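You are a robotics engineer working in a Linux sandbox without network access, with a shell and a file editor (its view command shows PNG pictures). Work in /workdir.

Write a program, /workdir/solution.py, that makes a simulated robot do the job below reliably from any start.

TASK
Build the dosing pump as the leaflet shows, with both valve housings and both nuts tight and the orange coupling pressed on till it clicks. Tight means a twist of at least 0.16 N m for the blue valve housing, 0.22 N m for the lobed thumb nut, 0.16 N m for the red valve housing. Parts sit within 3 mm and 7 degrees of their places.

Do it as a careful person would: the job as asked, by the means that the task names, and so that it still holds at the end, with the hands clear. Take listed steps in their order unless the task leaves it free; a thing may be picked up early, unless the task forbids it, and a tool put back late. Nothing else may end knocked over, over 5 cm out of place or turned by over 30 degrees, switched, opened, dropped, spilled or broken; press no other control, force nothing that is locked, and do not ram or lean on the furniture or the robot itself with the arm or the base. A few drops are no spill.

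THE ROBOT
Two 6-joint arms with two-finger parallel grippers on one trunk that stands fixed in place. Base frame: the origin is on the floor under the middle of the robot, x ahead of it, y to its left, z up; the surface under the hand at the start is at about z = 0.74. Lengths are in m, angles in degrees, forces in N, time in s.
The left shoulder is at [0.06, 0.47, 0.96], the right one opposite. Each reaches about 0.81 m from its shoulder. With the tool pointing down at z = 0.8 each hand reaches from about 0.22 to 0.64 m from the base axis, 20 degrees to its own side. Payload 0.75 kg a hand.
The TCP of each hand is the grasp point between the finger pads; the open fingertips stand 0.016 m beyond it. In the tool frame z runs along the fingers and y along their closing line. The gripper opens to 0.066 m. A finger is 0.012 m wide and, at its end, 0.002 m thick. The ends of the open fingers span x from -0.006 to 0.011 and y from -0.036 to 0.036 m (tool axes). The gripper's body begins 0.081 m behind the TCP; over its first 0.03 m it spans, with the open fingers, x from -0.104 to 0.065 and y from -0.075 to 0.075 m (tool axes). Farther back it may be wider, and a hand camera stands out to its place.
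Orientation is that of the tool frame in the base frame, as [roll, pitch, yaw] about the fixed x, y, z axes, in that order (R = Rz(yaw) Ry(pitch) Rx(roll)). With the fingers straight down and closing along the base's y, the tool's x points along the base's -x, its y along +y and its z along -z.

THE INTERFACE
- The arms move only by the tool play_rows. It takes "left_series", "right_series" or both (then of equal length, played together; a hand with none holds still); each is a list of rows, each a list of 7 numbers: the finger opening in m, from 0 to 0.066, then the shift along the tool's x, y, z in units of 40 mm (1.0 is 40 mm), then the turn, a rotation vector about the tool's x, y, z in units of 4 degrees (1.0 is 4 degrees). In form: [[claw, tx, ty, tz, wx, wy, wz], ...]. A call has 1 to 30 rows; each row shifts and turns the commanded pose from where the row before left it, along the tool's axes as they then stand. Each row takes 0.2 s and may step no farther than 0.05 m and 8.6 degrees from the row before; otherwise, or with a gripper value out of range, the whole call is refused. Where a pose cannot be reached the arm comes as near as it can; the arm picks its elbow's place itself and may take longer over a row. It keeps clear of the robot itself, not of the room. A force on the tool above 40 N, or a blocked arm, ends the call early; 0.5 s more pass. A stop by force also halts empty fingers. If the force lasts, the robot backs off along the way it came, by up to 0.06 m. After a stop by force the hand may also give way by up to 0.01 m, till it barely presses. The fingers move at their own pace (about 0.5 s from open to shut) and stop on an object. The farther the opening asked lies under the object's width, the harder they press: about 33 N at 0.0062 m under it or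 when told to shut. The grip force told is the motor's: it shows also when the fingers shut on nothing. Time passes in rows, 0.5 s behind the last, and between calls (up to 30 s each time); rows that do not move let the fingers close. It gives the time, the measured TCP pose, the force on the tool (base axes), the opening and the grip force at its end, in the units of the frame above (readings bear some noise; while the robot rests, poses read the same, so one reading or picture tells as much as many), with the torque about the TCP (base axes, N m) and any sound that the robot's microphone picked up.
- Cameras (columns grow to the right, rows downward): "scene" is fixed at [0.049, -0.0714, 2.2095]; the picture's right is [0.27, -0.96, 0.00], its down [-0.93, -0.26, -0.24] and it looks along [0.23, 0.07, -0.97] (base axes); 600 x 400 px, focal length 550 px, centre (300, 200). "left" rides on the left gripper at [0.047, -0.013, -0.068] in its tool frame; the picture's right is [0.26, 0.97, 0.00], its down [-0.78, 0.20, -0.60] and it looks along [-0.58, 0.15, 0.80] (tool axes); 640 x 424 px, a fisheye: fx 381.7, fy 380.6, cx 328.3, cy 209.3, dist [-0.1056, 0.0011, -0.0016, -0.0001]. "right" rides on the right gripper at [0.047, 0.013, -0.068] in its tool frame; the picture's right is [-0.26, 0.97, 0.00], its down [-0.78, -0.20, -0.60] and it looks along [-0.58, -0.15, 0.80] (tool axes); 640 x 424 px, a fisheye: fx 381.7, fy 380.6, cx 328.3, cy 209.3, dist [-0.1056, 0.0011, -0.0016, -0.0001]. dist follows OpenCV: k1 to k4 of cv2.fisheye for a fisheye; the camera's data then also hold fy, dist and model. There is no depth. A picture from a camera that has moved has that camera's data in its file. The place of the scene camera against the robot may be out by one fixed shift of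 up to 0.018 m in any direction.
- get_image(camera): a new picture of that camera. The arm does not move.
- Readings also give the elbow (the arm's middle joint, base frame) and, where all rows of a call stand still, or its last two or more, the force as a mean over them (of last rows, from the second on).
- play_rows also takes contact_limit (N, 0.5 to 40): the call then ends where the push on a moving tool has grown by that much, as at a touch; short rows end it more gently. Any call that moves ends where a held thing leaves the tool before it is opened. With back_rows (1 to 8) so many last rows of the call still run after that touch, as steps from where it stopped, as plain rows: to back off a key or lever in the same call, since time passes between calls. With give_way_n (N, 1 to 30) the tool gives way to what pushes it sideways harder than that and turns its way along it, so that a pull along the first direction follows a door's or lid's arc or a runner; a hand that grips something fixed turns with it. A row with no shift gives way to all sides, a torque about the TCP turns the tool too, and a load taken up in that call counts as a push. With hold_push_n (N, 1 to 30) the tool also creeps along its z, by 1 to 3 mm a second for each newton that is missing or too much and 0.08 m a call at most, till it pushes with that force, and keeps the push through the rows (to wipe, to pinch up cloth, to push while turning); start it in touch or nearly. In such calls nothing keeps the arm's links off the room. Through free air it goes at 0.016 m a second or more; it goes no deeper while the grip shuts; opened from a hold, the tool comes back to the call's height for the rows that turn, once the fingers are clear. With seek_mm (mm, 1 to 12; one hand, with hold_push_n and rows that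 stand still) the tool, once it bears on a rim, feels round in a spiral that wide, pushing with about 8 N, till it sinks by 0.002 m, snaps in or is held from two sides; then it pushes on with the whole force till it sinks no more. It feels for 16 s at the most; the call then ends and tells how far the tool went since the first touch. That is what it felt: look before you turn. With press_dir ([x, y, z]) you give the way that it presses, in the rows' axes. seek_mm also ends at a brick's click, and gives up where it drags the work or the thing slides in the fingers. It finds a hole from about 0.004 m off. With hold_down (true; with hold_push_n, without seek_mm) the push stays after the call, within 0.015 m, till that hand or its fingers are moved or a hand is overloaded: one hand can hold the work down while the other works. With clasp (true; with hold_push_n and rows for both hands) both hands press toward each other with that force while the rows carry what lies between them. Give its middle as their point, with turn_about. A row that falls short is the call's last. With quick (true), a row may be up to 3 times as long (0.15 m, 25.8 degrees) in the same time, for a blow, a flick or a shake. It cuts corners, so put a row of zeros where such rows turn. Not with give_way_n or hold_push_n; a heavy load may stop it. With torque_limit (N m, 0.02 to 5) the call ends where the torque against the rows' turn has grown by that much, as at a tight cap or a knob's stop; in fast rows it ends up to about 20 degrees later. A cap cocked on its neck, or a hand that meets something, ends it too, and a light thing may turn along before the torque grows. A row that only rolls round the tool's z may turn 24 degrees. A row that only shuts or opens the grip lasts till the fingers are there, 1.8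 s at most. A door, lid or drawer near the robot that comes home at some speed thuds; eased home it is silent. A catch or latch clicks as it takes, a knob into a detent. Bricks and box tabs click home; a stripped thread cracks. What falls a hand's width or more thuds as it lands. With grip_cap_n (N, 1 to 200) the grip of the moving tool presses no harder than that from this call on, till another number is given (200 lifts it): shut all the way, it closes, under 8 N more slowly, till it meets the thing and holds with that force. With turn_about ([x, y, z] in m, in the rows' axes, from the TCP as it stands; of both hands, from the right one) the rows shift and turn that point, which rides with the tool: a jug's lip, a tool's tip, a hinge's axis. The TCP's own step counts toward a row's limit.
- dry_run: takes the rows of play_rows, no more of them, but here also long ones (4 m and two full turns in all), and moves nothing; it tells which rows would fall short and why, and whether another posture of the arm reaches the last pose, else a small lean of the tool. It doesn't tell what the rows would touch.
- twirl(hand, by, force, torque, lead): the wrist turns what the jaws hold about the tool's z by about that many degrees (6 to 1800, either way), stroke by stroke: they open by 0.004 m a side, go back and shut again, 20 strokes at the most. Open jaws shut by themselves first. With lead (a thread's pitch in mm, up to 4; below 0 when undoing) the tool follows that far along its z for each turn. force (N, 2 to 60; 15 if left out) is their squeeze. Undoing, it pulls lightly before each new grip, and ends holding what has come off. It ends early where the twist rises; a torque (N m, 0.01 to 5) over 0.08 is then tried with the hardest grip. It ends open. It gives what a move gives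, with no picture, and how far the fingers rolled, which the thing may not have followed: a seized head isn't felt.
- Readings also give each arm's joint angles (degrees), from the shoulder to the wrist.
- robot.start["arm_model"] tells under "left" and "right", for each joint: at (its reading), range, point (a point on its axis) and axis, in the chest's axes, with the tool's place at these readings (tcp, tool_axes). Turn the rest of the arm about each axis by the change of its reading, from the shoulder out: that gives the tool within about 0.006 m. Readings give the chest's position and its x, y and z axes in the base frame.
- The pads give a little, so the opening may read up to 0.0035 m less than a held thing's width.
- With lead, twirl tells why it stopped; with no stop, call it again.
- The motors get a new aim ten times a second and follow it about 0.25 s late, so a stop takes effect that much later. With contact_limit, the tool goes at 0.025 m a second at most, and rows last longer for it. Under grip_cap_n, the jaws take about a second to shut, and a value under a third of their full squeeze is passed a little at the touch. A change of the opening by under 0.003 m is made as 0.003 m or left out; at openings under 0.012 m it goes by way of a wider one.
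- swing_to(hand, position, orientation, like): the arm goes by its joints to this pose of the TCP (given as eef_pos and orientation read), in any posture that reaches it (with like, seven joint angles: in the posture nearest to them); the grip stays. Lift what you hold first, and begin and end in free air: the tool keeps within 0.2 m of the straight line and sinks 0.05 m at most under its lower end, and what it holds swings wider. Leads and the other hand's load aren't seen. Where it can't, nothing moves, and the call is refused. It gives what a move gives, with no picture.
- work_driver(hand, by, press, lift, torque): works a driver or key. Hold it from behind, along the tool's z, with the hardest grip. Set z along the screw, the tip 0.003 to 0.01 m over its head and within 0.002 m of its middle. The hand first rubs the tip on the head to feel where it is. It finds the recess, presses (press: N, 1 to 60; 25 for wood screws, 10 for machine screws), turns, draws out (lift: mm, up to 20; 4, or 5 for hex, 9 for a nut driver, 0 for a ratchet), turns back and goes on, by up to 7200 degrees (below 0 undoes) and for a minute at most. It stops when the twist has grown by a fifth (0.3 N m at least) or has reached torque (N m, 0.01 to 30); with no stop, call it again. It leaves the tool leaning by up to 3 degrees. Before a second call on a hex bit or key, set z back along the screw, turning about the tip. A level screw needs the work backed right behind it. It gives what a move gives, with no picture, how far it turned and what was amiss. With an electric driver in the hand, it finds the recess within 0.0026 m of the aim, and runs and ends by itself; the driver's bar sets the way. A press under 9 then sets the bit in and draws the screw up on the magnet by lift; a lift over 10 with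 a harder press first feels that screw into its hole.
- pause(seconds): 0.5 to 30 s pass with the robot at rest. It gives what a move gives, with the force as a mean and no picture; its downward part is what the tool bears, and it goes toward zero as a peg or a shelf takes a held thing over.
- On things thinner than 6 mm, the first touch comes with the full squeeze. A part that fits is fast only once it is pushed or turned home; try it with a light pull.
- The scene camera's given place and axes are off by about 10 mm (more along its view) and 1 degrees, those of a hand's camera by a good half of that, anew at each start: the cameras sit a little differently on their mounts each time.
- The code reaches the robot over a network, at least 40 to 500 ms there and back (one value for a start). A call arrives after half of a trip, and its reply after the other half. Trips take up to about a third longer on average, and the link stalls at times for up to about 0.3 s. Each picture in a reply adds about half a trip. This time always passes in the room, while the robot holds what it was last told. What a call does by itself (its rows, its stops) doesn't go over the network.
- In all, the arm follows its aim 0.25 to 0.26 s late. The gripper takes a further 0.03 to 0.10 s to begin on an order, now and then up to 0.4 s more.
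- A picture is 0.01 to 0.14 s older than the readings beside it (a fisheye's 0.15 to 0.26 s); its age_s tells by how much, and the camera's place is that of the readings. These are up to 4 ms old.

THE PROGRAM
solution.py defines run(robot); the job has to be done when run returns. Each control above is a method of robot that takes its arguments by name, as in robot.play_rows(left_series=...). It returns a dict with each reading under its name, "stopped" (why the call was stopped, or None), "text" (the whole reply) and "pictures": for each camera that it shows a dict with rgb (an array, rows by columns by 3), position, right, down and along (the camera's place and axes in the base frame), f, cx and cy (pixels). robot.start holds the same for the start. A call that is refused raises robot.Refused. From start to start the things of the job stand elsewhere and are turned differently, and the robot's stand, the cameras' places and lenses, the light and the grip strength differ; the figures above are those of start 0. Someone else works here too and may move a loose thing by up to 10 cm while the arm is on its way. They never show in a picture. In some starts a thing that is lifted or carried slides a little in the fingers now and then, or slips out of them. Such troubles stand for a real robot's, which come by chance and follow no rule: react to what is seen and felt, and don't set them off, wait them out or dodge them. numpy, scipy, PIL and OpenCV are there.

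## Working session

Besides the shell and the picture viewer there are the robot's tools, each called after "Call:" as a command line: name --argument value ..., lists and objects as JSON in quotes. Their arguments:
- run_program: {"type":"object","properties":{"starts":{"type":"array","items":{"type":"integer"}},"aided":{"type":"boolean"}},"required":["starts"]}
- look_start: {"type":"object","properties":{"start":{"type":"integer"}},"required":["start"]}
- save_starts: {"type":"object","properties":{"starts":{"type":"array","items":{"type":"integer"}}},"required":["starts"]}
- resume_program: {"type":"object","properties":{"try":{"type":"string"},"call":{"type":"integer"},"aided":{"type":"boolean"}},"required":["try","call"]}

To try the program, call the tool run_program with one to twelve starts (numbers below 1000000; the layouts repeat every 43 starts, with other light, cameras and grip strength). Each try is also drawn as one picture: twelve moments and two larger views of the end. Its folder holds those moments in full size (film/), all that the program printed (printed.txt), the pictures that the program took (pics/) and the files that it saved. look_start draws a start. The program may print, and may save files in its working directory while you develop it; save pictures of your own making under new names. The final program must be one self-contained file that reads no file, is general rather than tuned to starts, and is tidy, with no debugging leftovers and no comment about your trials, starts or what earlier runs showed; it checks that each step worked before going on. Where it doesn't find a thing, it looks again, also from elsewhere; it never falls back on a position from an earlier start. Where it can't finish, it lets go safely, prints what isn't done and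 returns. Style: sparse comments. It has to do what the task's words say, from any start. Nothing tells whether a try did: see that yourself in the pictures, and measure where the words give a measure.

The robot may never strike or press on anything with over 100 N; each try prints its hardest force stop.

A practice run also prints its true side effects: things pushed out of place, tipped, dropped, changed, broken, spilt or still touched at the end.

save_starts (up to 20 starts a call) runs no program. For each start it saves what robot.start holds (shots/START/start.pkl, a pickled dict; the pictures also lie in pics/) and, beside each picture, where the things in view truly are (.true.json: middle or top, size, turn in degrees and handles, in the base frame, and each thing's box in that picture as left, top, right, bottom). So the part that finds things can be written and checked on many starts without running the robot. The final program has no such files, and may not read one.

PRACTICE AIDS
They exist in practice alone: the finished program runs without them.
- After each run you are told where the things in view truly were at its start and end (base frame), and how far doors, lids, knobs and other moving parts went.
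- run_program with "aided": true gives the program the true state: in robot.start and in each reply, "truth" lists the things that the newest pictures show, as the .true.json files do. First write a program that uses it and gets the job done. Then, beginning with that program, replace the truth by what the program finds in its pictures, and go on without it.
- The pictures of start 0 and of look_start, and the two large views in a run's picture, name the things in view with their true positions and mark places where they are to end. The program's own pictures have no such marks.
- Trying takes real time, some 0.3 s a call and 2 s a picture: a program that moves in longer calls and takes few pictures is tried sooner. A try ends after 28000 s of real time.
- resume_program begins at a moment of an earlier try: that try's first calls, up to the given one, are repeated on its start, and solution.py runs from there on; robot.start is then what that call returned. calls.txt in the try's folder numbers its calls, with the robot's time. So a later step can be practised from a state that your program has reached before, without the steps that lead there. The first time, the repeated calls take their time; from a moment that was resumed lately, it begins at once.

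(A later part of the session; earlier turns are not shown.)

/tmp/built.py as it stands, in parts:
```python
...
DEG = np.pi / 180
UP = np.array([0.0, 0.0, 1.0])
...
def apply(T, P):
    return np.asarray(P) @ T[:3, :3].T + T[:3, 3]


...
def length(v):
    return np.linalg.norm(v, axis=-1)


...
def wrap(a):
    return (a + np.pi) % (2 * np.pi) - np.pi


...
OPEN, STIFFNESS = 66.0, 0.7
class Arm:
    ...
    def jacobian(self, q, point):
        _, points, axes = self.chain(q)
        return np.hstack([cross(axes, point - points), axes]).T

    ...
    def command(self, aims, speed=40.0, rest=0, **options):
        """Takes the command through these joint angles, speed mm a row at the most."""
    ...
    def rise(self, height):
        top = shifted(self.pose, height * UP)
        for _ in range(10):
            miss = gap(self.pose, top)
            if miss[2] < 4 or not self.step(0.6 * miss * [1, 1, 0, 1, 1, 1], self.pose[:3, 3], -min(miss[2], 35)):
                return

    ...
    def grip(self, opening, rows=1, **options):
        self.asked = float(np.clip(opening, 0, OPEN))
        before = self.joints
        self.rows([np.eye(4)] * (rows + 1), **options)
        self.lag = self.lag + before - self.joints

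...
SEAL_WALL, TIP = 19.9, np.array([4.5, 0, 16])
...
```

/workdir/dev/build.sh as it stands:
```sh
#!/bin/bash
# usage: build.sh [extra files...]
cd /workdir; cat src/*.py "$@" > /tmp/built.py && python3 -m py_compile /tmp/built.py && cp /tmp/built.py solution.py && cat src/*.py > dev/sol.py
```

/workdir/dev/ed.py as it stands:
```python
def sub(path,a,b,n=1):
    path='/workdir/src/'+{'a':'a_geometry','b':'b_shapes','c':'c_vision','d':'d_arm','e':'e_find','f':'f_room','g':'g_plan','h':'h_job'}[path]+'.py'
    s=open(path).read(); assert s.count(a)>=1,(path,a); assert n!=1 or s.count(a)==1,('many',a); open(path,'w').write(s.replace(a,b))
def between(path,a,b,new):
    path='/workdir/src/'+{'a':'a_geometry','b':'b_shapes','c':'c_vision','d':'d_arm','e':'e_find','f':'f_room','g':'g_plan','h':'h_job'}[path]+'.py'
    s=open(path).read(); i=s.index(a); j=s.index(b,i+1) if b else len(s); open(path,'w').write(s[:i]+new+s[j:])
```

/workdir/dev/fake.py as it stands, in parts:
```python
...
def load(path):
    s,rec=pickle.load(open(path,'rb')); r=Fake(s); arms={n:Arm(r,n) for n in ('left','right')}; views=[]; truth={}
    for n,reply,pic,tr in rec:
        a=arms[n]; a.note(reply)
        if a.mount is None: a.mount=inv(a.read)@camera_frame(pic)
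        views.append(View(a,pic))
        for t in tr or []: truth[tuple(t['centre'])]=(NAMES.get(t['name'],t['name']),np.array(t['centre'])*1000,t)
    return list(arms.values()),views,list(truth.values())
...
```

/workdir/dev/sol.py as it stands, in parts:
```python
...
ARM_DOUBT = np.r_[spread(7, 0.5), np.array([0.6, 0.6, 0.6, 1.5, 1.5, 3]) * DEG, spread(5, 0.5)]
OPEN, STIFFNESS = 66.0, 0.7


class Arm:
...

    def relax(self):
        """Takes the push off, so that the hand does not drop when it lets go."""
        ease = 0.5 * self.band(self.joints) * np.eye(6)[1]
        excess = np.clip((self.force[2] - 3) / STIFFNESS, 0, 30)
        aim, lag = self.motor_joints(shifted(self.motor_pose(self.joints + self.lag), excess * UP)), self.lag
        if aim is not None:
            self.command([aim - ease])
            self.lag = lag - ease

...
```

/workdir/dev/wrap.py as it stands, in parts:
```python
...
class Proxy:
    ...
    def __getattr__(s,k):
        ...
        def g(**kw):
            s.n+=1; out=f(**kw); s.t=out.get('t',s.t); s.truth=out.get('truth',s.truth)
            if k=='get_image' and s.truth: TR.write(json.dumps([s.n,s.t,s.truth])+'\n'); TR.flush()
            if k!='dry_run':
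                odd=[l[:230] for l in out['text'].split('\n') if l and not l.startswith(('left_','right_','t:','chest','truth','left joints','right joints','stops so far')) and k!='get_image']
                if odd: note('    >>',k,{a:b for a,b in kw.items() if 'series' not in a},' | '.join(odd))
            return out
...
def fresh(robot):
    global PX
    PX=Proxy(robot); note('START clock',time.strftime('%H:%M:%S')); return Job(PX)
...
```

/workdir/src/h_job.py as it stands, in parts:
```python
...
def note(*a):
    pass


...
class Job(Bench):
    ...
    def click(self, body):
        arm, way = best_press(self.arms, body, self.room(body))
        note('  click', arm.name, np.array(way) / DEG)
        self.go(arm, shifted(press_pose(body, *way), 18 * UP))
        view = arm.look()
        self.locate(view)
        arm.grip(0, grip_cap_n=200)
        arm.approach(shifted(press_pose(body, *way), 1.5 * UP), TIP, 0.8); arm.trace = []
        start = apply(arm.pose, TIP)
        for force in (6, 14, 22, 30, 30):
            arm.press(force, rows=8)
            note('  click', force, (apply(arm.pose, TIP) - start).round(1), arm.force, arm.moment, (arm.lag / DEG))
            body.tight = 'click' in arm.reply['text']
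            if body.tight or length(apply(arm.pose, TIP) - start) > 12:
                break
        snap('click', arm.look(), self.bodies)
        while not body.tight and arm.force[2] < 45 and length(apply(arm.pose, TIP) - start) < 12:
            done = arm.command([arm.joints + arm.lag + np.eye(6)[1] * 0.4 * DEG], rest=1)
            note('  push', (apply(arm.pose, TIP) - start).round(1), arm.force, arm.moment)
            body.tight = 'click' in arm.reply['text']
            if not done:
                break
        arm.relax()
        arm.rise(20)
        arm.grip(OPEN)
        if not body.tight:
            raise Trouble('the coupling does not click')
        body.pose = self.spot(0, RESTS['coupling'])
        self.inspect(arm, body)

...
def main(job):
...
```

```bash
cd /workdir; python3 - <<'E'
import pickle,glob,numpy as np
np.set_printoptions(precision=2,suppress=True,linewidth=200)
for f in sorted(glob.glob('/workdir/runs/033*/rec.pkl')):
    r=pickle.load(open(f,'rb')); lag=np.array([c-q for c,q,t in r]); tau=np.array([t for c,q,t in r])
    out=[]
    for i in range(6):
        p=np.polyfit(lag[:,i],tau[:,i],1); out.append((round(p[0],1),round(p[1],2),round(np.std(tau[:,i]-np.polyval(p,lag[:,i])),2)))
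    print([tuple(map(float,o)) for o in out])
E
cut -c1-170 runs/033_start0/log.txt | head -42
```

```text
[(151.6, -0.06, 0.31), (-137.7, 12.58, 3.44), (69.6, 1.92, 2.43), (17.3, 0.13, 0.15), (10.8, 0.32, 1.35), (2.1, -0.01, 0.05)]
   0 START clock 09:18:32
   9 True [ 0.07  1.03  0.27  0.02 -0.2  -0.43] [ 0.18  0.08 -0.56 -0.04 -0.4  -0.05] [-1.8  0.   1.2] [532.9 386.2 743.2]
  10 True [ 0.09  1.78  0.25 -0.37  0.07  0.33] [ 0.25  4.42  0.05  0.01 -0.7  -0.01] [-7.5  0.8 12.6] [532.8 386.5 741.3]
  11 True [ 0.1   2.67  0.49 -0.54 -0.26  0.41] [ 0.    7.41 -0.42 -0.01 -1.4  -0.  ] [-14.2   2.5  21.7] [533.  386.6 741.1]
  12 True [ 0.67  2.67  0.49 -0.33 -0.26  0.28] [ 1.97  8.15  0.61  0.3  -1.01 -0.01] [-12.8  -1.9  22.5] [533.  386.6 741.1]
  13 True [ 1.24  2.61  0.66 -0.2  -0.56  0.31] [ 2.77  7.67 -0.16  0.43 -1.35 -0.02] [-14.7  -3.2  22.2] [533.  386.7 741. ]
  14 True [ 0.04  2.62  0.6  -0.21 -0.42  0.04] [-0.48 10.16  1.46 -0.03 -0.92  0.06] [-12.6   3.1  27.1] [533.1 386.7 741. ]
  15 True [-0.52  2.59  0.69 -0.43 -0.58  0.19] [-1.55  8.72  0.75 -0.22 -1.05  0.04] [-12.1   5.3  23.9] [533.1 386.6 741. ]
  16 True [-1.06  2.62  0.66 -0.74 -0.58  0.25] [-2.56  8.16  0.35 -0.4  -1.2   0.04] [-12.    7.4  22.9] [533.  386.7 741.1]
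  17 True [ 0.15  2.59  0.69 -0.83 -0.58  0.71] [-0.06  9.31  1.54  0.   -0.93  0.01] [-10.6   2.   25. ] [533.1 386.6 741. ]
  18 True [ 0.03  3.09  0.62 -0.21 -0.42  0.04] [-0.09 10.99  1.38 -0.09 -1.06 -0.05] [-14.5   2.8  29.5] [533.2 386.7 740.9]
  19 True [ 0.03  3.59  0.62 -0.21 -0.42  0.04] [-0.11 13.12  3.13 -0.03 -0.71 -0.01] [-12.    2.4  33.7] [533.2 386.7 740.9]
  20 True [ 0.05  2.59  0.69 -0.22 -0.58  0.06] [-0.4   8.41  0.57 -0.02 -1.06  0.04] [-12.6   3.   23.2] [533.1 386.6 741. ]
  21 True [ 0.    2.12  0.66  0.09 -0.58 -0.27] [ 0.39  6.98  0.62  0.08 -0.82  0.02] [-10.2   0.9  19.1] [533.  386.6 741.1]
  22 True [ 0.    1.62  0.66  0.09 -0.58 -0.27] [-0.03  6.98  1.29  0.01 -0.55  0.01] [-7.7  1.4 18.4] [533.  386.6 741.1]
  23 True [ 0.1   2.62  0.6  -0.53 -0.42  0.39] [ 0.17  9.23  1.85  0.09 -0.73  0.06] [-9.6  1.2 24.3] [533.1 386.6 741. ]
  24 True [ 0.05  2.74  1.27 -0.24  0.09  0.07] [-0.   10.46  5.68 -0.04  1.27 -0.03] [ 0.3  0.  22.2] [532.9 386.7 741.1]
  25 True [ 0.08  2.87  1.96 -0.48  0.57  0.24] [ 0.21 12.1   9.05  0.02  2.87  0.01] [ 8.  -1.9 22.1] [532.8 386.7 741.3]
  26 True [ 0.06  2.78  0.18 -0.26  0.24  0.1 ] [-0.32  6.76  1.09 -0.07 -0.44 -0.02] [-8.2  2.2 17.7] [532.9 386.6 741.2]
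  27 True [ 0.08  2.56 -0.29 -0.42 -0.58  0.18] [-0.25  7.38 -3.1   0.   -2.96  0.04] [-22.4   4.4  25.6] [533.2 386.6 740.9]
  28     >> play_rows {} stopped in row 3 (left hand): the force on the tool passed its limit at 40 N (the readings are from after the stop); the commanded pose is now th
  28 False [ 0.31  2.48 -0.83 -0.4  -1.35  0.48] [ 0.52  0.44  0.04  0.08  0.03 -0.01] [-1.  -0.9  1. ] [533.1 384.6 741.4]
  29 True [ 0.24  2.97  0.17 -0.65 -0.74  0.35] [0.4  4.71 6.13 0.07 2.51 0.02] [11.3 -2.9  5. ] [529.9 386.1 741.6]
  30 True [ 0.57  3.    0.09 -0.14 -0.77  0.4 ] [1.34 4.66 5.14 0.31 2.07 0.12] [ 7.7 -4.4  6.1] [529.7 387.3 741.6]
  31 True [ 0.88  3.11 -0.22  0.65 -0.37  0.1 ] [2.79 4.84 5.46 0.53 2.29 0.13] [ 7.8 -7.5  6.2] [529.5 388.  741.7]
  32 True [ 0.03  3.16 -0.3  -0.39 -0.36 -0.18] [ 0.08  4.67  5.89 -0.11  2.35 -0.1 ] [10.8 -1.9  5.3] [528.7 387.8 741.5]
  33 True [-0.41  3.2  -0.38 -0.84 -0.28 -0.02] [-1.7   3.66  4.06 -0.38  1.62 -0.09] [7.2 2.5 4.8] [528.6 387.7 741.6]
  34 True [-0.74  3.22 -0.41 -1.54 -0.34  0.38] [-2.41  4.08  4.37 -0.48  1.76 -0.09] [7.7 3.9 5.6] [528.2 387.1 741.6]
  35 True [-0.06  3.23 -0.36  0.34 -0.57 -0.18] [0.28 3.54 3.53 0.09 1.42 0.04] [ 4.8 -1.5  5. ] [527.7 387.6 741.6]
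  36 True [ 0.04  3.4  -0.14 -0.53  0.14  0.23] [ 0.05  5.23  5.66 -0.02  2.34 -0.01] [ 8.6 -1.6  6.8] [521.9 389.2 741.6]
  37 True [ 0.03  3.72 -0.22 -0.57  0.29  0.14] [ 0.15  5.8   6.19 -0.01  2.51 -0.02] [ 9.3 -1.9  7.8] [512.4 391.3 741.3]
  38     >> play_rows {} stopped in row 3 (left hand): the force on the tool passed its limit at 46 N (the readings are from after the stop); the commanded pose is now th
  38 False [-0.    4.18 -1.58 -0.42 -3.3  -0.01] [ 0.45  1.94 -0.23  0.09 -0.42  0.02] [-4.3 -0.3  5.9] [512.5 391.1 741.2]
  39 True [ 0.    4.17 -1.43 -0.85 -3.94  0.5 ] [-0.2  -0.08 -0.82 -0.01 -0.51  0.01] [-2.2  0.8  1.1] [522.1 389.9 744.1]
  40 True [-0.01  4.14 -1.35 -0.85 -4.09  0.6 ] [ 0.15  0.04 -0.87  0.   -0.55 -0.02] [-2.7  0.2  1.5] [532.6 387.9 747.5]
  41 True [ 0.04  4.17 -1.35 -0.52 -3.13  0.22] [ 0.41 -0.13 -0.19  0.03  0.04 -0.03] [-0.8 -0.7 -0.4] [514.8 390.5 742.3]
  42 True [ 0.03  4.13 -1.29 -0.39 -3.51  0.  ] [ 0.22 -0.23 -0.73  0.02 -0.3  -0.01] [-2.1 -0.1  0.2] [513.8 390.8 741.9]
  43 True [-0.01  4.13 -1.28 -0.5  -3.53 -0.03] [ 0.24 -0.13 -0.27 -0.   -0.21 -0.03] [-0.5 -0.4  0.2] [513.9 391.6 741.9]
  44 True [-0.01  4.17 -1.32 -0.5  -3.44 -0.53] [ 0.11  0.05  0.03 -0.04 -0.08 -0.05] [ 0.2 -0.2  0.3] [513.9 391.2 742.1]
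  45 True [ 0.04  4.15 -1.29 -0.73 -3.47  0.3 ] [ 0.5  -0.07 -0.54  0.07 -0.22 -0.  ] [-1.9 -0.8  0.4] [514.  390.8 742.1]
  46 True [ 0.03  4.15 -1.33 -0.76 -3.29  0.21] [ 0.31  0.64  0.94  0.06  0.34 -0.01] [ 1.9 -1.   0.7] [514.3 390.6 742.1]
  47 True [ 0.01  4.14 -1.35 -0.6  -3.29  0.07] [-0.13  0.46  0.54 -0.03  0.16 -0.  ] [1.1 0.1 0.7] [514.2 391.  741.9]
```

```bash
cd /workdir/dev; python3 - <<'E'
from ed import *
sub('d',"OPEN, STIFFNESS = 66.0, 0.7\n","""OPEN = 66.0
# The joints' stiffness in N mm per radian, and that of the whole arm against an upward push in N per mm.
JOINT_SPRING, STIFFNESS = np.array([140, 200, 300, 100, 160, 100]) * 1e3, 0.7
""")
sub('d',"""    def relax(self):""",'''    def bear(self, force, point):
        """Pushes hard and straight down with a point of the tool: each joint is led as far as its load asks."""
        missing = (self.force - force * UP) * [0.6, 0.6, 1]
        lead = self.jacobian(self.joints, apply(self.read, point))[:3].T @ missing / JOINT_SPRING
        return self.command([self.joints + self.lag + lead], speed=12, rest=3)

    def relax(self):''')
between('h',"        for force in (6, 14, 22, 30, 30):","        arm.grip(OPEN)","""        for force in (5, 8, 12, 16, 20, 24, 28, 31, 34, 37, 37, 48, 60):
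            done = arm.bear(force, TIP)
            note('  click', force, (apply(arm.pose, TIP) - start).round(1), arm.force, (arm.lag / DEG))
            body.tight = 'click' in arm.reply['text']
            if body.tight or not done or length(apply(arm.pose, TIP) - start) > 11:
                break
        arm.command([arm.joints])
        arm.rise(20)
""")
E
cd ..; cat > dev/m.py <<'E'
def run(robot):
    main(fresh(robot))
E
dev/build.sh dev/wrap.py dev/m.py; sed -n '/def click/,/def inspect/p' src/h_job.py
```

```text
    def click(self, body):
        arm, way = best_press(self.arms, body, self.room(body))
        note('  click', arm.name, np.array(way) / DEG)
        self.go(arm, shifted(press_pose(body, *way), 18 * UP))
        view = arm.look()
        self.locate(view)
        arm.grip(0, grip_cap_n=200)
        arm.approach(shifted(press_pose(body, *way), 1.5 * UP), TIP, 0.8); arm.trace = []
        start = apply(arm.pose, TIP)
        for force in (5, 8, 12, 16, 20, 24, 28, 31, 34, 37, 37, 48, 60):
            done = arm.bear(force, TIP)
            note('  click', force, (apply(arm.pose, TIP) - start).round(1), arm.force, (arm.lag / DEG))
            body.tight = 'click' in arm.reply['text']
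            if body.tight or not done or length(apply(arm.pose, TIP) - start) > 11:
                break
        arm.command([arm.joints])
        arm.rise(20)
        arm.grip(OPEN)
        if not body.tight:
            raise Trouble('the coupling does not click')
        body.pose = self.spot(0, RESTS['coupling'])
        self.inspect(arm, body)

    def inspect(self, arm, body):
```

```bash
cd /workdir; python3 - <<'E'
s=open('dev/wrap.py').read()
s=s.replace("            s.n+=1; out=f(**kw)","            if time.time()>DEADLINE: raise SystemExit('out of time')\n            s.n+=1; out=f(**kw)")
s=s.replace("PX=None\n","PX=None\nDEADLINE=float(open('/workdir/dev/deadline').read())\n")
open('dev/wrap.py','w').write(s)
E
echo $(( $(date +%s) + 3*3600 )) > dev/deadline; dev/build.sh dev/wrap.py dev/m.py
```

```text
(no output)
```

Call:
run_program --starts '[1,2,3,4,5,6,7,8,9,10,11,12]' --aided true

```text
start 1: the program ran to its end; ended at 816 s after 669 calls; force stops 0; side effects: dp housing on the floor; picture: runs/034_start1/film.png
truly, at the start (base frame, m): valve seat middle [0.372, 0.05, 0.75], turned 124.0 degrees; valve ball middle [0.414, 0.029, 0.748], turned -39.0 degrees; ball cage middle [0.606, 0.263, 0.751], turned 167.0 degrees; brass spacer middle [0.645, -0.379, 0.745], turned 78.0 degrees; valve seat middle [0.573, 0.216, 0.75], turned -41.0 degrees; valve ball middle [0.457, -0.149, 0.748], turned 124.0 degrees; ball cage middle [0.436, 0.394, 0.751], turned -157.0 degrees; brass spacer middle [0.738, -0.239, 0.745], turned 10.0 degrees; barrel seal middle [0.417, 0.178, 0.744], turned -96.0 degrees; pump barrel middle [0.501, 0.431, 0.777], turned -26.0 degrees; pump piston middle [0.395, -0.085, 0.805], turned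 70.0 degrees; rod gland middle [0.56, -0.319, 0.757], turned 170.0 degrees; pump yoke middle [0.384, -0.293, 0.745], turned 83.0 degrees; stroke sleeve middle [0.639, 0.056, 0.751], turned 72.0 degrees; blue valve housing middle [0.636, 0.366, 0.765], turned 16.0 degrees; lobed thumb nut middle [0.475, -0.314, 0.752], turned -163.0 degrees
truly, at the end (base frame, m): valve seat middle [0.53, -0.102, 0.783], turned 108.0 degrees; brass spacer middle [0.645, -0.379, 0.745], turned 78.0 degrees; valve ball middle [0.53, -0.102, 0.796], turned 117.0 degrees; ball cage middle [0.53, -0.103, 0.801], turned 110.0 degrees; brass spacer middle [0.738, -0.239, 0.745], turned 10.0 degrees; barrel seal middle [0.417, 0.178, 0.744], turned -96.0 degrees; pump barrel middle [0.501, 0.431, 0.777], turned -26.0 degrees; pump piston middle [0.395, -0.085, 0.805], turned 70.0 degrees; rod gland middle [0.56, -0.319, 0.757], turned 170.0 degrees; pump yoke middle [0.384, -0.293, 0.745], turned 83.0 degrees; stroke sleeve middle [0.639, 0.056, 0.751], turned 72.0 degrees; blue valve housing middle [0.531, 0.102, 0.794], turned -20.0 degrees; lobed thumb nut middle [0.475, -0.314, 0.752], turned -163.0 degrees; red valve housing middle [0.262, 0.054, 0.034], turned 11.0 degrees; lobed thumb nut middle [0.596, -0.174, 0.752], turned -29.0 degrees; rod coupling middle [0.429, 0.074, 0.752], turned 63.0 degrees
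Stopped: no red housing is to be seen. Not done: red housing, seal, barrel, piston, gland, yoke, spacer, nut, sleeve, coupling

start 2: the program ran to its end; ended at 543 s after 409 calls; force stops 0; side effects: none; picture: runs/034_start2/film.png
truly, at the start (base frame, m): valve seat middle [0.538, 0.332, 0.75], turned 175.0 degrees; valve ball middle [0.391, 0.139, 0.748], turned -33.0 degrees; ball cage middle [0.24, 0.278, 0.751], turned 66.0 degrees; brass spacer middle [0.434, -0.212, 0.745], turned 47.0 degrees; valve seat middle [0.311, 0.288, 0.75], turned 179.0 degrees; valve ball middle [0.515, -0.032, 0.748], turned 49.0 degrees; ball cage middle [0.279, 0.183, 0.751], turned -10.0 degrees; brass spacer middle [0.55, -0.272, 0.745], turned -23.0 degrees; barrel seal middle [0.523, 0.104, 0.744], turned 59.0 degrees; pump barrel middle [0.432, 0.318, 0.777], turned -114.0 degrees; pump piston middle [0.479, 0.028, 0.805], turned -12.0 degrees; rod gland middle [0.542, -0.154, 0.757], turned -88.0 degrees; pump yoke middle [0.258, -0.471, 0.745], turned 132.0 degrees; stroke sleeve middle [0.285, -0.046, 0.751], turned -24.0 degrees; blue valve housing middle [0.405, 0.393, 0.765], turned 70.0 degrees; lobed thumb nut middle [0.246, -0.102, 0.752], turned -11.0 degrees
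truly, at the end (base frame, m): brass spacer middle [0.434, -0.212, 0.745], turned 47.0 degrees; valve seat middle [0.38, -0.152, 0.783], turned -136.0 degrees; valve ball middle [0.38, -0.152, 0.796], turned 37.0 degrees; ball cage middle [0.38, -0.152, 0.801], turned 62.0 degrees; brass spacer middle [0.55, -0.272, 0.745], turned -23.0 degrees; barrel seal middle [0.523, 0.104, 0.744], turned 59.0 degrees; pump barrel middle [0.432, 0.318, 0.777], turned -114.0 degrees; pump piston middle [0.479, 0.028, 0.805], turned -12.0 degrees; rod gland middle [0.542, -0.154, 0.757], turned -88.0 degrees; pump yoke middle [0.258, -0.471, 0.745], turned 132.0 degrees; stroke sleeve middle [0.285, -0.046, 0.751], turned -24.0 degrees; blue valve housing middle [0.38, 0.052, 0.794], turned 97.0 degrees; lobed thumb nut middle [0.246, -0.102, 0.752], turned -11.0 degrees; red valve housing middle [0.233, 0.012, 0.761], turned -90.0 degrees; lobed thumb nut middle [0.388, -0.285, 0.752], turned 173.0 degrees; rod coupling middle [0.281, -0.307, 0.752], turned -49.0 degrees
Stopped: no way to bring the red housing to its place. Not done: red housing, seal, barrel, piston, gland, yoke, spacer, nut, sleeve, coupling

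start 3: the program ran to its end; ended at 478 s after 290 calls; force stops 0; side effects: none; picture: runs/034_start3/film.png
truly, at the start (base frame, m): valve seat middle [0.411, -0.147, 0.75], turned -5.0 degrees; valve ball middle [0.53, 0.316, 0.748], turned -144.0 degrees; ball cage middle [0.306, -0.108, 0.751], turned -105.0 degrees; brass spacer middle [0.297, -0.396, 0.745], turned -93.0 degrees; valve seat middle [0.409, 0.06, 0.75], turned 110.0 degrees; valve ball middle [0.575, 0.111, 0.748], turned 60.0 degrees; ball cage middle [0.405, 0.0, 0.751], turned 89.0 degrees; brass spacer middle [0.439, -0.409, 0.745], turned 22.0 degrees; barrel seal middle [0.391, 0.452, 0.744], turned 26.0 degrees; pump barrel middle [0.329, 0.35, 0.777], turned -34.0 degrees; pump piston middle [0.432, -0.255, 0.805], turned -78.0 degrees; rod gland middle [0.618, -0.029, 0.757], turned -43.0 degrees; pump yoke middle [0.476, -0.322, 0.745], turned 177.0 degrees; stroke sleeve middle [0.573, -0.389, 0.751], turned -121.0 degrees; blue valve housing middle [0.611, 0.267, 0.765], turned -78.0 degrees; lobed thumb nut middle [0.351, -0.015, 0.752], turned -141.0 degrees
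truly, at the end (base frame, m): valve seat middle [0.48, -0.102, 0.783], turned -26.0 degrees; valve ball middle [0.48, 0.102, 0.796], turned 18.0 degrees; ball cage middle [0.306, -0.108, 0.751], turned -105.0 degrees; brass spacer middle [0.297, -0.396, 0.745], turned -93.0 degrees; valve seat middle [0.48, 0.102, 0.783], turned 122.0 degrees; valve ball middle [0.575, 0.111, 0.748], turned 60.0 degrees; ball cage middle [0.405, 0.0, 0.751], turned 89.0 degrees; brass spacer middle [0.439, -0.409, 0.745], turned 22.0 degrees; barrel seal middle [0.391, 0.452, 0.744], turned 26.0 degrees; pump barrel middle [0.329, 0.35, 0.777], turned -34.0 degrees; pump piston middle [0.432, -0.255, 0.805], turned -78.0 degrees; rod gland middle [0.618, -0.029, 0.757], turned -43.0 degrees; pump yoke middle [0.476, -0.322, 0.745], turned 177.0 degrees; stroke sleeve middle [0.573, -0.389, 0.751], turned -121.0 degrees; blue valve housing middle [0.611, 0.267, 0.765], turned -78.0 degrees; lobed thumb nut middle [0.351, -0.015, 0.752], turned -141.0 degrees
Stopped: the ball is no longer there. Not done: ball, cage, blue housing, red housing, seal, barrel, piston, gland, yoke, spacer, nut, sleeve, coupling

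start 4: the program ran to its end; ended at 1675 s after 1205 calls; force stops 1, the hardest at 42 N; side effects: none; picture: runs/034_start4/film.png
truly, at the start (base frame, m): valve seat middle [0.586, 0.367, 0.75], turned -140.0 degrees; valve ball middle [0.567, 0.092, 0.748], turned -174.0 degrees; ball cage middle [0.402, 0.003, 0.751], turned -36.0 degrees; brass spacer middle [0.418, -0.36, 0.745], turned -75.0 degrees; valve seat middle [0.506, 0.229, 0.75], turned 93.0 degrees; valve ball middle [0.278, 0.159, 0.748], turned -85.0 degrees; ball cage middle [0.438, 0.445, 0.751], turned 6.0 degrees; brass spacer middle [0.437, -0.467, 0.745], turned 32.0 degrees; barrel seal middle [0.615, 0.246, 0.744], turned -37.0 degrees; pump barrel middle [0.309, 0.432, 0.777], turned 22.0 degrees; pump piston middle [0.545, -0.154, 0.805], turned 10.0 degrees; rod gland middle [0.573, -0.247, 0.757], turned 96.0 degrees; pump yoke middle [0.314, -0.336, 0.745], turned 66.0 degrees; stroke sleeve middle [0.543, -0.469, 0.751], turned -159.0 degrees; blue valve housing middle [0.336, 0.049, 0.765], turned -8.0 degrees; lobed thumb nut middle [0.331, -0.221, 0.752], turned 180.0 degrees
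truly, at the end (base frame, m): brass spacer middle [0.479, 0.048, 0.873], turned 171.0 degrees; barrel seal middle [0.479, -0.001, 0.772], turned 76.0 degrees; pump barrel middle [0.478, 0.0, 0.813], turned 52.0 degrees; pump piston middle [0.478, 0.0, 0.847], turned 27.0 degrees; rod gland middle [0.478, 0.0, 0.859], turned 125.0 degrees; pump yoke middle [0.478, -0.001, 0.863], turned 90.0 degrees; stroke sleeve middle [0.543, -0.469, 0.751], turned -159.0 degrees; blue valve housing middle [0.479, 0.102, 0.794], turned 19.0 degrees; lobed thumb nut middle [0.386, -0.135, 0.754], turned 152.0 degrees; red valve housing middle [0.478, -0.102, 0.803], turned 71.0 degrees; lobed thumb nut middle [0.479, -0.048, 0.895], turned 43.0 degrees; rod coupling middle [0.406, -0.063, 0.752], turned 24.0 degrees
Stopped: the nut is no longer there. Not done: nut, sleeve, coupling

start 5: the program ran to its end; ended at 244 s after 197 calls; force stops 0; side effects: none; picture: runs/034_start5/film.png
truly, at the start (base frame, m): valve seat middle [0.315, 0.058, 0.75], turned 108.0 degrees; valve ball middle [0.404, -0.157, 0.748], turned 51.0 degrees; ball cage middle [0.37, -0.046, 0.751], turned -91.0 degrees; brass spacer middle [0.609, -0.065, 0.745], turned -47.0 degrees; valve seat middle [0.398, 0.011, 0.75], turned 74.0 degrees; valve ball middle [0.588, 0.033, 0.748], turned 31.0 degrees; ball cage middle [0.342, 0.107, 0.751], turned -27.0 degrees; brass spacer middle [0.579, -0.113, 0.745], turned -118.0 degrees; barrel seal middle [0.532, 0.405, 0.744], turned -164.0 degrees; pump barrel middle [0.35, 0.288, 0.777], turned -132.0 degrees; pump piston middle [0.455, -0.398, 0.805], turned 15.0 degrees; rod gland middle [0.362, -0.502, 0.757],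 turned 166.0 degrees; pump yoke middle [0.329, -0.302, 0.745], turned -93.0 degrees; stroke sleeve middle [0.479, -0.477, 0.751], turned 147.0 degrees; blue valve housing middle [0.435, 0.275, 0.765], turned 180.0 degrees; lobed thumb nut middle [0.59, -0.368, 0.752], turned -90.0 degrees
truly, at the end (base frame, m): valve seat middle [0.48, -0.152, 0.783], turned 89.0 degrees; valve ball middle [0.404, -0.157, 0.748], turned 51.0 degrees; ball cage middle [0.37, -0.046, 0.751], turned -91.0 degrees; brass spacer middle [0.609, -0.065, 0.745], turned -47.0 degrees; valve seat middle [0.275, 0.052, 0.75], turned 113.0 degrees; valve ball middle [0.588, 0.033, 0.748], turned 31.0 degrees; ball cage middle [0.342, 0.107, 0.751], turned -27.0 degrees; brass spacer middle [0.579, -0.113, 0.745], turned -118.0 degrees; barrel seal middle [0.532, 0.405, 0.744], turned -164.0 degrees; pump barrel middle [0.35, 0.288, 0.777], turned -132.0 degrees; pump piston middle [0.455, -0.398, 0.805], turned 15.0 degrees; rod gland middle [0.362, -0.502, 0.757], turned 166.0 degrees; pump yoke middle [0.329, -0.302, 0.745], turned -93.0 degrees; stroke sleeve middle [0.479, -0.477, 0.751], turned 147.0 degrees; lobed thumb nut middle [0.59, -0.368, 0.752], turned -90.0 degrees; lobed thumb nut middle [0.4, -0.326, 0.752], turned 24.0 degrees
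Stopped: the seat sits badly in the fingers. Not done: seat, ball, cage, blue housing, red housing, seal, barrel, piston, gland, yoke, spacer, nut, sleeve, coupling

start 6: the program ran to its end; ended at 242 s after 170 calls; force stops 0; side effects: none; picture: runs/034_start6/film.png
truly, at the start (base frame, m): valve seat middle [0.641, 0.226, 0.75], turned 155.0 degrees; valve ball middle [0.548, 0.39, 0.748], turned 39.0 degrees; ball cage middle [0.628, 0.105, 0.751], turned -25.0 degrees; brass spacer middle [0.247, -0.407, 0.745], turned -46.0 degrees; valve seat middle [0.504, -0.116, 0.75], turned -2.0 degrees; valve ball middle [0.307, 0.242, 0.748], turned -5.0 degrees; ball cage middle [0.329, 0.12, 0.751], turned -44.0 degrees; brass spacer middle [0.472, -0.411, 0.745], turned 40.0 degrees; barrel seal middle [0.555, 0.247, 0.744], turned -40.0 degrees; pump barrel middle [0.422, 0.276, 0.777], turned -146.0 degrees; pump piston middle [0.272, -0.193, 0.805], turned -119.0 degrees; rod gland middle [0.518, -0.188, 0.757], turned -91.0 degrees; pump yoke middle [0.352, -0.32, 0.745], turned -59.0 degrees; stroke sleeve middle [0.524, -0.002, 0.751], turned -131.0 degrees; blue valve housing middle [0.457, 0.134, 0.765], turned -107.0 degrees; lobed thumb nut middle [0.579, -0.165, 0.752], turned -25.0 degrees
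truly, at the end (base frame, m): valve seat middle [0.505, 0.324, 0.75], turned -62.0 degrees; valve ball middle [0.548, 0.39, 0.748], turned 39.0 degrees; ball cage middle [0.628, 0.105, 0.751], turned -25.0 degrees; brass spacer middle [0.247, -0.407, 0.745], turned -46.0 degrees; valve seat middle [0.504, -0.116, 0.75], turned -2.0 degrees; ball cage middle [0.329, 0.12, 0.751], turned -44.0 degrees; brass spacer middle [0.472, -0.411, 0.745], turned 40.0 degrees; barrel seal middle [0.555, 0.247, 0.744], turned -40.0 degrees; pump barrel middle [0.422, 0.276, 0.777], turned -146.0 degrees; pump piston middle [0.272, -0.193, 0.805], turned -119.0 degrees; rod gland middle [0.518, -0.188, 0.757], turned -91.0 degrees; pump yoke middle [0.352, -0.32, 0.745], turned -59.0 degrees; stroke sleeve middle [0.524, -0.002, 0.751], turned -131.0 degrees; blue valve housing middle [0.457, 0.134, 0.765], turned -107.0 degrees; lobed thumb nut middle [0.579, -0.165, 0.752], turned -25.0 degrees; red valve housing middle [0.319, 0.419, 0.761], turned -154.0 degrees
Stopped: the seat sits badly in the fingers. Not done: seat, ball, cage, blue housing, red housing, seal, barrel, piston, gland, yoke, spacer, nut, sleeve, coupling

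start 7: the program ran to its end; ended at 304 s after 248 calls; force stops 0; side effects: dp seat on the floor; picture: runs/034_start7/film.png
truly, at the start (base frame, m): valve seat middle [0.314, 0.424, 0.75], turned -123.0 degrees; valve ball middle [0.492, 0.406, 0.748], turned -3.0 degrees; ball cage middle [0.295, 0.006, 0.751], turned -88.0 degrees; brass spacer middle [0.518, -0.362, 0.745], turned -75.0 degrees; valve seat middle [0.395, 0.033, 0.75], turned -69.0 degrees; valve ball middle [0.57, -0.007, 0.748], turned 75.0 degrees; ball cage middle [0.381, 0.167, 0.751], turned 108.0 degrees; brass spacer middle [0.432, -0.177, 0.745], turned 156.0 degrees; barrel seal middle [0.635, 0.118, 0.744], turned -74.0 degrees; pump barrel middle [0.437, 0.397, 0.777], turned -22.0 degrees; pump piston middle [0.402, -0.04, 0.805], turned -163.0 degrees; rod gland middle [0.568, -0.485, 0.757], turned -155.0 degrees; pump yoke middle [0.324, -0.285, 0.745], turned -112.0 degrees; stroke sleeve middle [0.518, -0.25, 0.751], turned 80.0 degrees; blue valve housing middle [0.587, 0.413, 0.765], turned 101.0 degrees; lobed thumb nut middle [0.362, -0.161, 0.752], turned 48.0 degrees
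truly, at the end (base frame, m): valve seat middle [0.48, 0.102, 0.783], turned -48.0 degrees; ball cage middle [0.295, 0.006, 0.751], turned -88.0 degrees; brass spacer middle [0.518, -0.362, 0.745], turned -75.0 degrees; valve ball middle [0.57, -0.007, 0.748], turned 75.0 degrees; ball cage middle [0.381, 0.167, 0.751], turned 108.0 degrees; brass spacer middle [0.432, -0.177, 0.745], turned 156.0 degrees; barrel seal middle [0.635, 0.118, 0.744], turned -74.0 degrees; pump barrel middle [0.437, 0.397, 0.777], turned -22.0 degrees; pump piston middle [0.402, -0.04, 0.805], turned -163.0 degrees; rod gland middle [0.568, -0.485, 0.757], turned -155.0 degrees; pump yoke middle [0.324, -0.285, 0.745], turned -112.0 degrees; stroke sleeve middle [0.518, -0.25, 0.751], turned 80.0 degrees; blue valve housing middle [0.587, 0.413, 0.765], turned 101.0 degrees; lobed thumb nut middle [0.362, -0.161, 0.752], turned 48.0 degrees; red valve housing middle [0.309, 0.148, 0.761], turned 108.0 degrees; lobed thumb nut middle [0.444, -0.276, 0.752], turned 173.0 degrees
Stopped: no seat is to be seen. Not done: seat, ball, cage, blue housing, red housing, seal, barrel, piston, gland, yoke, spacer, nut, sleeve, coupling

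start 8: the program ran to its end; ended at 255 s after 226 calls; force stops 0; side effects: none; picture: runs/034_start8/film.png
truly, at the start (base frame, m): valve seat middle [0.346, 0.186, 0.75], turned 133.0 degrees; valve ball middle [0.419, 0.109, 0.748], turned 97.0 degrees; ball cage middle [0.709, 0.269, 0.751], turned -106.0 degrees; brass spacer middle [0.443, -0.422, 0.745], turned 43.0 degrees; valve seat middle [0.633, 0.378, 0.75], turned 2.0 degrees; valve ball middle [0.49, 0.371, 0.748], turned 58.0 degrees; ball cage middle [0.404, 0.361, 0.751], turned 39.0 degrees; brass spacer middle [0.543, 0.097, 0.745], turned 83.0 degrees; barrel seal middle [0.522, 0.205, 0.744], turned 165.0 degrees; pump barrel middle [0.491, 0.477, 0.777], turned 176.0 degrees; pump piston middle [0.423, -0.517, 0.805], turned 88.0 degrees; rod gland middle [0.527, -0.431, 0.757], turned -129.0 degrees; pump yoke middle [0.388, -0.215, 0.745], turned -45.0 degrees; stroke sleeve middle [0.313, -0.454, 0.751], turned -139.0 degrees; blue valve housing middle [0.308, 0.284, 0.765], turned -139.0 degrees; lobed thumb nut middle [0.589, -0.352, 0.752], turned -72.0 degrees
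truly, at the end (base frame, m): valve seat middle [0.274, 0.051, 0.75], turned 3.0 degrees; valve ball middle [0.419, 0.109, 0.748], turned 97.0 degrees; ball cage middle [0.709, 0.269, 0.751], turned -106.0 degrees; brass spacer middle [0.443, -0.422, 0.745], turned 43.0 degrees; valve seat middle [0.48, 0.102, 0.783], turned 13.0 degrees; valve ball middle [0.49, 0.371, 0.748], turned 58.0 degrees; ball cage middle [0.404, 0.361, 0.751], turned 39.0 degrees; brass spacer middle [0.543, 0.097, 0.745], turned 83.0 degrees; barrel seal middle [0.522, 0.205, 0.744], turned 165.0 degrees; pump barrel middle [0.491, 0.477, 0.777], turned 176.0 degrees; pump piston middle [0.423, -0.517, 0.805], turned 88.0 degrees; rod gland middle [0.527, -0.431, 0.757], turned -129.0 degrees; pump yoke middle [0.388, -0.215, 0.745], turned -45.0 degrees; stroke sleeve middle [0.313, -0.454, 0.751], turned -139.0 degrees; blue valve housing middle [0.308, 0.284, 0.765], turned -139.0 degrees; lobed thumb nut middle [0.589, -0.352, 0.752], turned -72.0 degrees
Stopped: the seat sits badly in the fingers. Not done: seat, ball, cage, blue housing, red housing, seal, barrel, piston, gland, yoke, spacer, nut, sleeve, coupling

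start 9: the program ran to its end; ended at 443 s after 345 calls; force stops 0; side effects: none; picture: runs/034_start9/film.png
truly, at the start (base frame, m): valve seat middle [0.576, -0.118, 0.75], turned -5.0 degrees; valve ball middle [0.567, 0.053, 0.748], turned 109.0 degrees; ball cage middle [0.545, -0.068, 0.751], turned -149.0 degrees; brass spacer middle [0.377, -0.336, 0.745], turned 144.0 degrees; valve seat middle [0.652, 0.169, 0.75], turned 138.0 degrees; valve ball middle [0.385, 0.054, 0.748], turned -37.0 degrees; ball cage middle [0.585, -0.198, 0.751], turned 165.0 degrees; brass spacer middle [0.504, -0.564, 0.745], turned 154.0 degrees; barrel seal middle [0.329, -0.168, 0.744], turned 74.0 degrees; pump barrel middle [0.534, 0.24, 0.777], turned -40.0 degrees; pump piston middle [0.333, -0.474, 0.805], turned 122.0 degrees; rod gland middle [0.645, -0.421, 0.757], turned 154.0 degrees; pump yoke middle [0.486, -0.422, 0.745], turned 19.0 degrees; stroke sleeve middle [0.329, -0.263, 0.751], turned -123.0 degrees; blue valve housing middle [0.468, 0.123, 0.765], turned -92.0 degrees; lobed thumb nut middle [0.721, -0.476, 0.752], turned 118.0 degrees
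truly, at the end (base frame, m): valve seat middle [0.48, -0.302, 0.783], turned -29.0 degrees; valve ball middle [0.48, -0.302, 0.796], turned 73.0 degrees; ball cage middle [0.545, -0.068, 0.751], turned -149.0 degrees; brass spacer middle [0.377, -0.336, 0.745], turned 144.0 degrees; valve seat middle [0.48, -0.099, 0.783], turned -4.0 degrees; valve ball middle [0.188, 0.017, 0.054], turned 78.0 degrees; ball cage middle [0.585, -0.198, 0.751], turned 165.0 degrees; brass spacer middle [0.504, -0.564, 0.745], turned 154.0 degrees; barrel seal middle [0.329, -0.168, 0.744], turned 74.0 degrees; pump barrel middle [0.534, 0.24, 0.777], turned -40.0 degrees; pump piston middle [0.333, -0.474, 0.805], turned 122.0 degrees; rod gland middle [0.645, -0.421, 0.757], turned 154.0 degrees; pump yoke middle [0.486, -0.422, 0.745], turned 19.0 degrees; stroke sleeve middle [0.329, -0.263, 0.751], turned -123.0 degrees; blue valve housing middle [0.468, 0.123, 0.765], turned -92.0 degrees; lobed thumb nut middle [0.721, -0.476, 0.752], turned 118.0 degrees
Stopped: no ball is to be seen. Not done: ball, cage, blue housing, red housing, seal, barrel, piston, gland, yoke, spacer, nut, sleeve, coupling

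start 10: the program ran to its end; ended at 235 s after 186 calls; force stops 0; side effects: none; picture: runs/034_start10/film.png
truly, at the start (base frame, m): valve seat middle [0.459, 0.249, 0.75], turned 143.0 degrees; valve ball middle [0.389, -0.094, 0.748], turned -108.0 degrees; ball cage middle [0.298, -0.107, 0.751], turned 40.0 degrees; brass spacer middle [0.583, -0.389, 0.745], turned 60.0 degrees; valve seat middle [0.579, -0.214, 0.75], turned 144.0 degrees; valve ball middle [0.344, -0.149, 0.748], turned -159.0 degrees; ball cage middle [0.691, 0.115, 0.751], turned -32.0 degrees; brass spacer middle [0.565, -0.604, 0.745], turned 106.0 degrees; barrel seal middle [0.446, 0.34, 0.744], turned -167.0 degrees; pump barrel middle [0.554, 0.172, 0.777], turned 150.0 degrees; pump piston middle [0.361, -0.206, 0.805], turned 150.0 degrees; rod gland middle [0.64, -0.451, 0.757], turned -57.0 degrees; pump yoke middle [0.448, -0.468, 0.745], turned 96.0 degrees; stroke sleeve middle [0.567, 0.018, 0.751], turned -171.0 degrees; blue valve housing middle [0.364, 0.213, 0.765], turned -74.0 degrees; lobed thumb nut middle [0.526, -0.273, 0.752], turned -117.0 degrees
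truly, at the end (base frame, m): valve seat middle [0.48, 0.002, 0.783], turned 115.0 degrees; valve ball middle [0.48, 0.002, 0.796], turned -99.0 degrees; ball cage middle [0.48, -0.202, 0.801], turned -10.0 degrees; brass spacer middle [0.583, -0.389, 0.745], turned 60.0 degrees; valve seat middle [0.48, -0.202, 0.783], turned 155.0 degrees; valve ball middle [0.48, -0.202, 0.796], turned -92.0 degrees; ball cage middle [0.691, 0.115, 0.751], turned -32.0 degrees; brass spacer middle [0.565, -0.604, 0.745], turned 106.0 degrees; barrel seal middle [0.446, 0.34, 0.744], turned -167.0 degrees; pump barrel middle [0.554, 0.172, 0.777], turned 150.0 degrees; pump piston middle [0.361, -0.206, 0.805], turned 150.0 degrees; rod gland middle [0.64, -0.451, 0.757], turned -57.0 degrees; pump yoke middle [0.448, -0.468, 0.745], turned 96.0 degrees; stroke sleeve middle [0.567, 0.018, 0.751], turned -171.0 degrees; blue valve housing middle [0.364, 0.213, 0.765], turned -74.0 degrees; lobed thumb nut middle [0.526, -0.273, 0.752], turned -117.0 degrees
Stopped: no way to bring the cage to its place. Not done: cage, blue housing, red housing, seal, barrel, piston, gland, yoke, spacer, nut, sleeve, coupling

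start 11: the program ran to its end; ended at 199 s after 151 calls; force stops 0; side effects: none; picture: runs/034_start11/film.png
truly, at the start (base frame, m): valve seat middle [0.339, 0.026, 0.75], turned 86.0 degrees; valve ball middle [0.439, 0.392, 0.748], turned -36.0 degrees; ball cage middle [0.492, 0.318, 0.751], turned -147.0 degrees; brass spacer middle [0.507, -0.022, 0.745], turned -55.0 degrees; valve seat middle [0.282, 0.136, 0.75], turned -147.0 degrees; valve ball middle [0.444, 0.228, 0.748], turned -156.0 degrees; ball cage middle [0.31, 0.233, 0.751], turned -62.0 degrees; brass spacer middle [0.537, 0.127, 0.745], turned 47.0 degrees; barrel seal middle [0.549, 0.542, 0.744], turned 107.0 degrees; pump barrel middle [0.342, 0.1, 0.777], turned -169.0 degrees; pump piston middle [0.531, -0.239, 0.805], turned 103.0 degrees; rod gland middle [0.281, -0.027, 0.757], turned 25.0 degrees; pump yoke middle [0.326, -0.254, 0.745], turned -171.0 degrees; stroke sleeve middle [0.335, -0.14, 0.751], turned 31.0 degrees; blue valve housing middle [0.52, 0.418, 0.765], turned 97.0 degrees; lobed thumb nut middle [0.347, -0.364, 0.752], turned -31.0 degrees
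truly, at the end (base frame, m): valve seat middle [0.246, 0.061, 0.75], turned 155.0 degrees; valve ball middle [0.439, 0.392, 0.748], turned -36.0 degrees; ball cage middle [0.492, 0.318, 0.751], turned -147.0 degrees; brass spacer middle [0.507, -0.022, 0.745], turned -55.0 degrees; valve seat middle [0.263, 0.199, 0.75], turned -146.0 degrees; valve ball middle [0.444, 0.228, 0.748], turned -156.0 degrees; ball cage middle [0.31, 0.233, 0.751], turned -62.0 degrees; brass spacer middle [0.537, 0.127, 0.745], turned 47.0 degrees; barrel seal middle [0.549, 0.542, 0.744], turned 107.0 degrees; pump barrel middle [0.342, 0.1, 0.777], turned -169.0 degrees; pump piston middle [0.531, -0.239, 0.805], turned 103.0 degrees; rod gland middle [0.281, -0.027, 0.757], turned 25.0 degrees; pump yoke middle [0.326, -0.254, 0.745], turned -171.0 degrees; stroke sleeve middle [0.335, -0.14, 0.751], turned 31.0 degrees; blue valve housing middle [0.52, 0.418, 0.765], turned 97.0 degrees; lobed thumb nut middle [0.347, -0.364, 0.752], turned -31.0 degrees
Stopped: the seat sits badly in the fingers. Not done: seat, ball, cage, blue housing, red housing, seal, barrel, piston, gland, yoke, spacer, nut, sleeve, coupling

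start 12: the program ran to its end; ended at 1864 s after 1401 calls; force stops 5, the hardest at 44 N; side effects: none; picture: runs/034_start12/film.png
truly, at the start (base frame, m): valve seat middle [0.585, 0.198, 0.75], turned 71.0 degrees; valve ball middle [0.331, -0.01, 0.748], turned 57.0 degrees; ball cage middle [0.311, 0.194, 0.751], turned -74.0 degrees; brass spacer middle [0.624, -0.377, 0.745], turned -126.0 degrees; valve seat middle [0.333, 0.148, 0.75], turned -17.0 degrees; valve ball middle [0.583, 0.154, 0.748], turned -160.0 degrees; ball cage middle [0.234, -0.021, 0.751], turned -180.0 degrees; brass spacer middle [0.556, -0.096, 0.745], turned 143.0 degrees; barrel seal middle [0.507, 0.032, 0.744], turned -111.0 degrees; pump barrel middle [0.604, 0.048, 0.777], turned 5.0 degrees; pump piston middle [0.269, -0.402, 0.805], turned -45.0 degrees; rod gland middle [0.429, -0.316, 0.757], turned -161.0 degrees; pump yoke middle [0.32, -0.141, 0.745], turned -100.0 degrees; stroke sleeve middle [0.234, -0.233, 0.751], turned -96.0 degrees; blue valve housing middle [0.537, 0.336, 0.765], turned 78.0 degrees; lobed thumb nut middle [0.512, -0.383, 0.752], turned 69.0 degrees
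truly, at the end (base frame, m): valve ball middle [0.291, -0.168, 0.748], turned 26.0 degrees; brass spacer middle [0.429, -0.052, 0.873], turned -87.0 degrees; brass spacer middle [0.43, -0.148, 0.874], turned 94.0 degrees; barrel seal middle [0.429, -0.1, 0.772], turned -25.0 degrees; pump barrel middle [0.429, -0.1, 0.813], turned -38.0 degrees; pump piston middle [0.429, -0.101, 0.847], turned -19.0 degrees; rod gland middle [0.429, -0.101, 0.859], turned -129.0 degrees; pump yoke middle [0.429, -0.1, 0.863], turned -90.0 degrees; stroke sleeve middle [0.43, -0.101, 0.887], turned 142.0 degrees; blue valve housing middle [0.43, 0.001, 0.794], turned 65.0 degrees; lobed thumb nut middle [0.43, -0.053, 0.89], turned -38.0 degrees; red valve housing middle [0.429, -0.203, 0.803], turned 69.0 degrees; lobed thumb nut middle [0.429, -0.149, 0.892], turned -38.0 degrees; rod coupling middle [0.429, -0.101, 0.914], turned -95.0 degrees
Stopped: the coupling does not click. Not done: coupling
```

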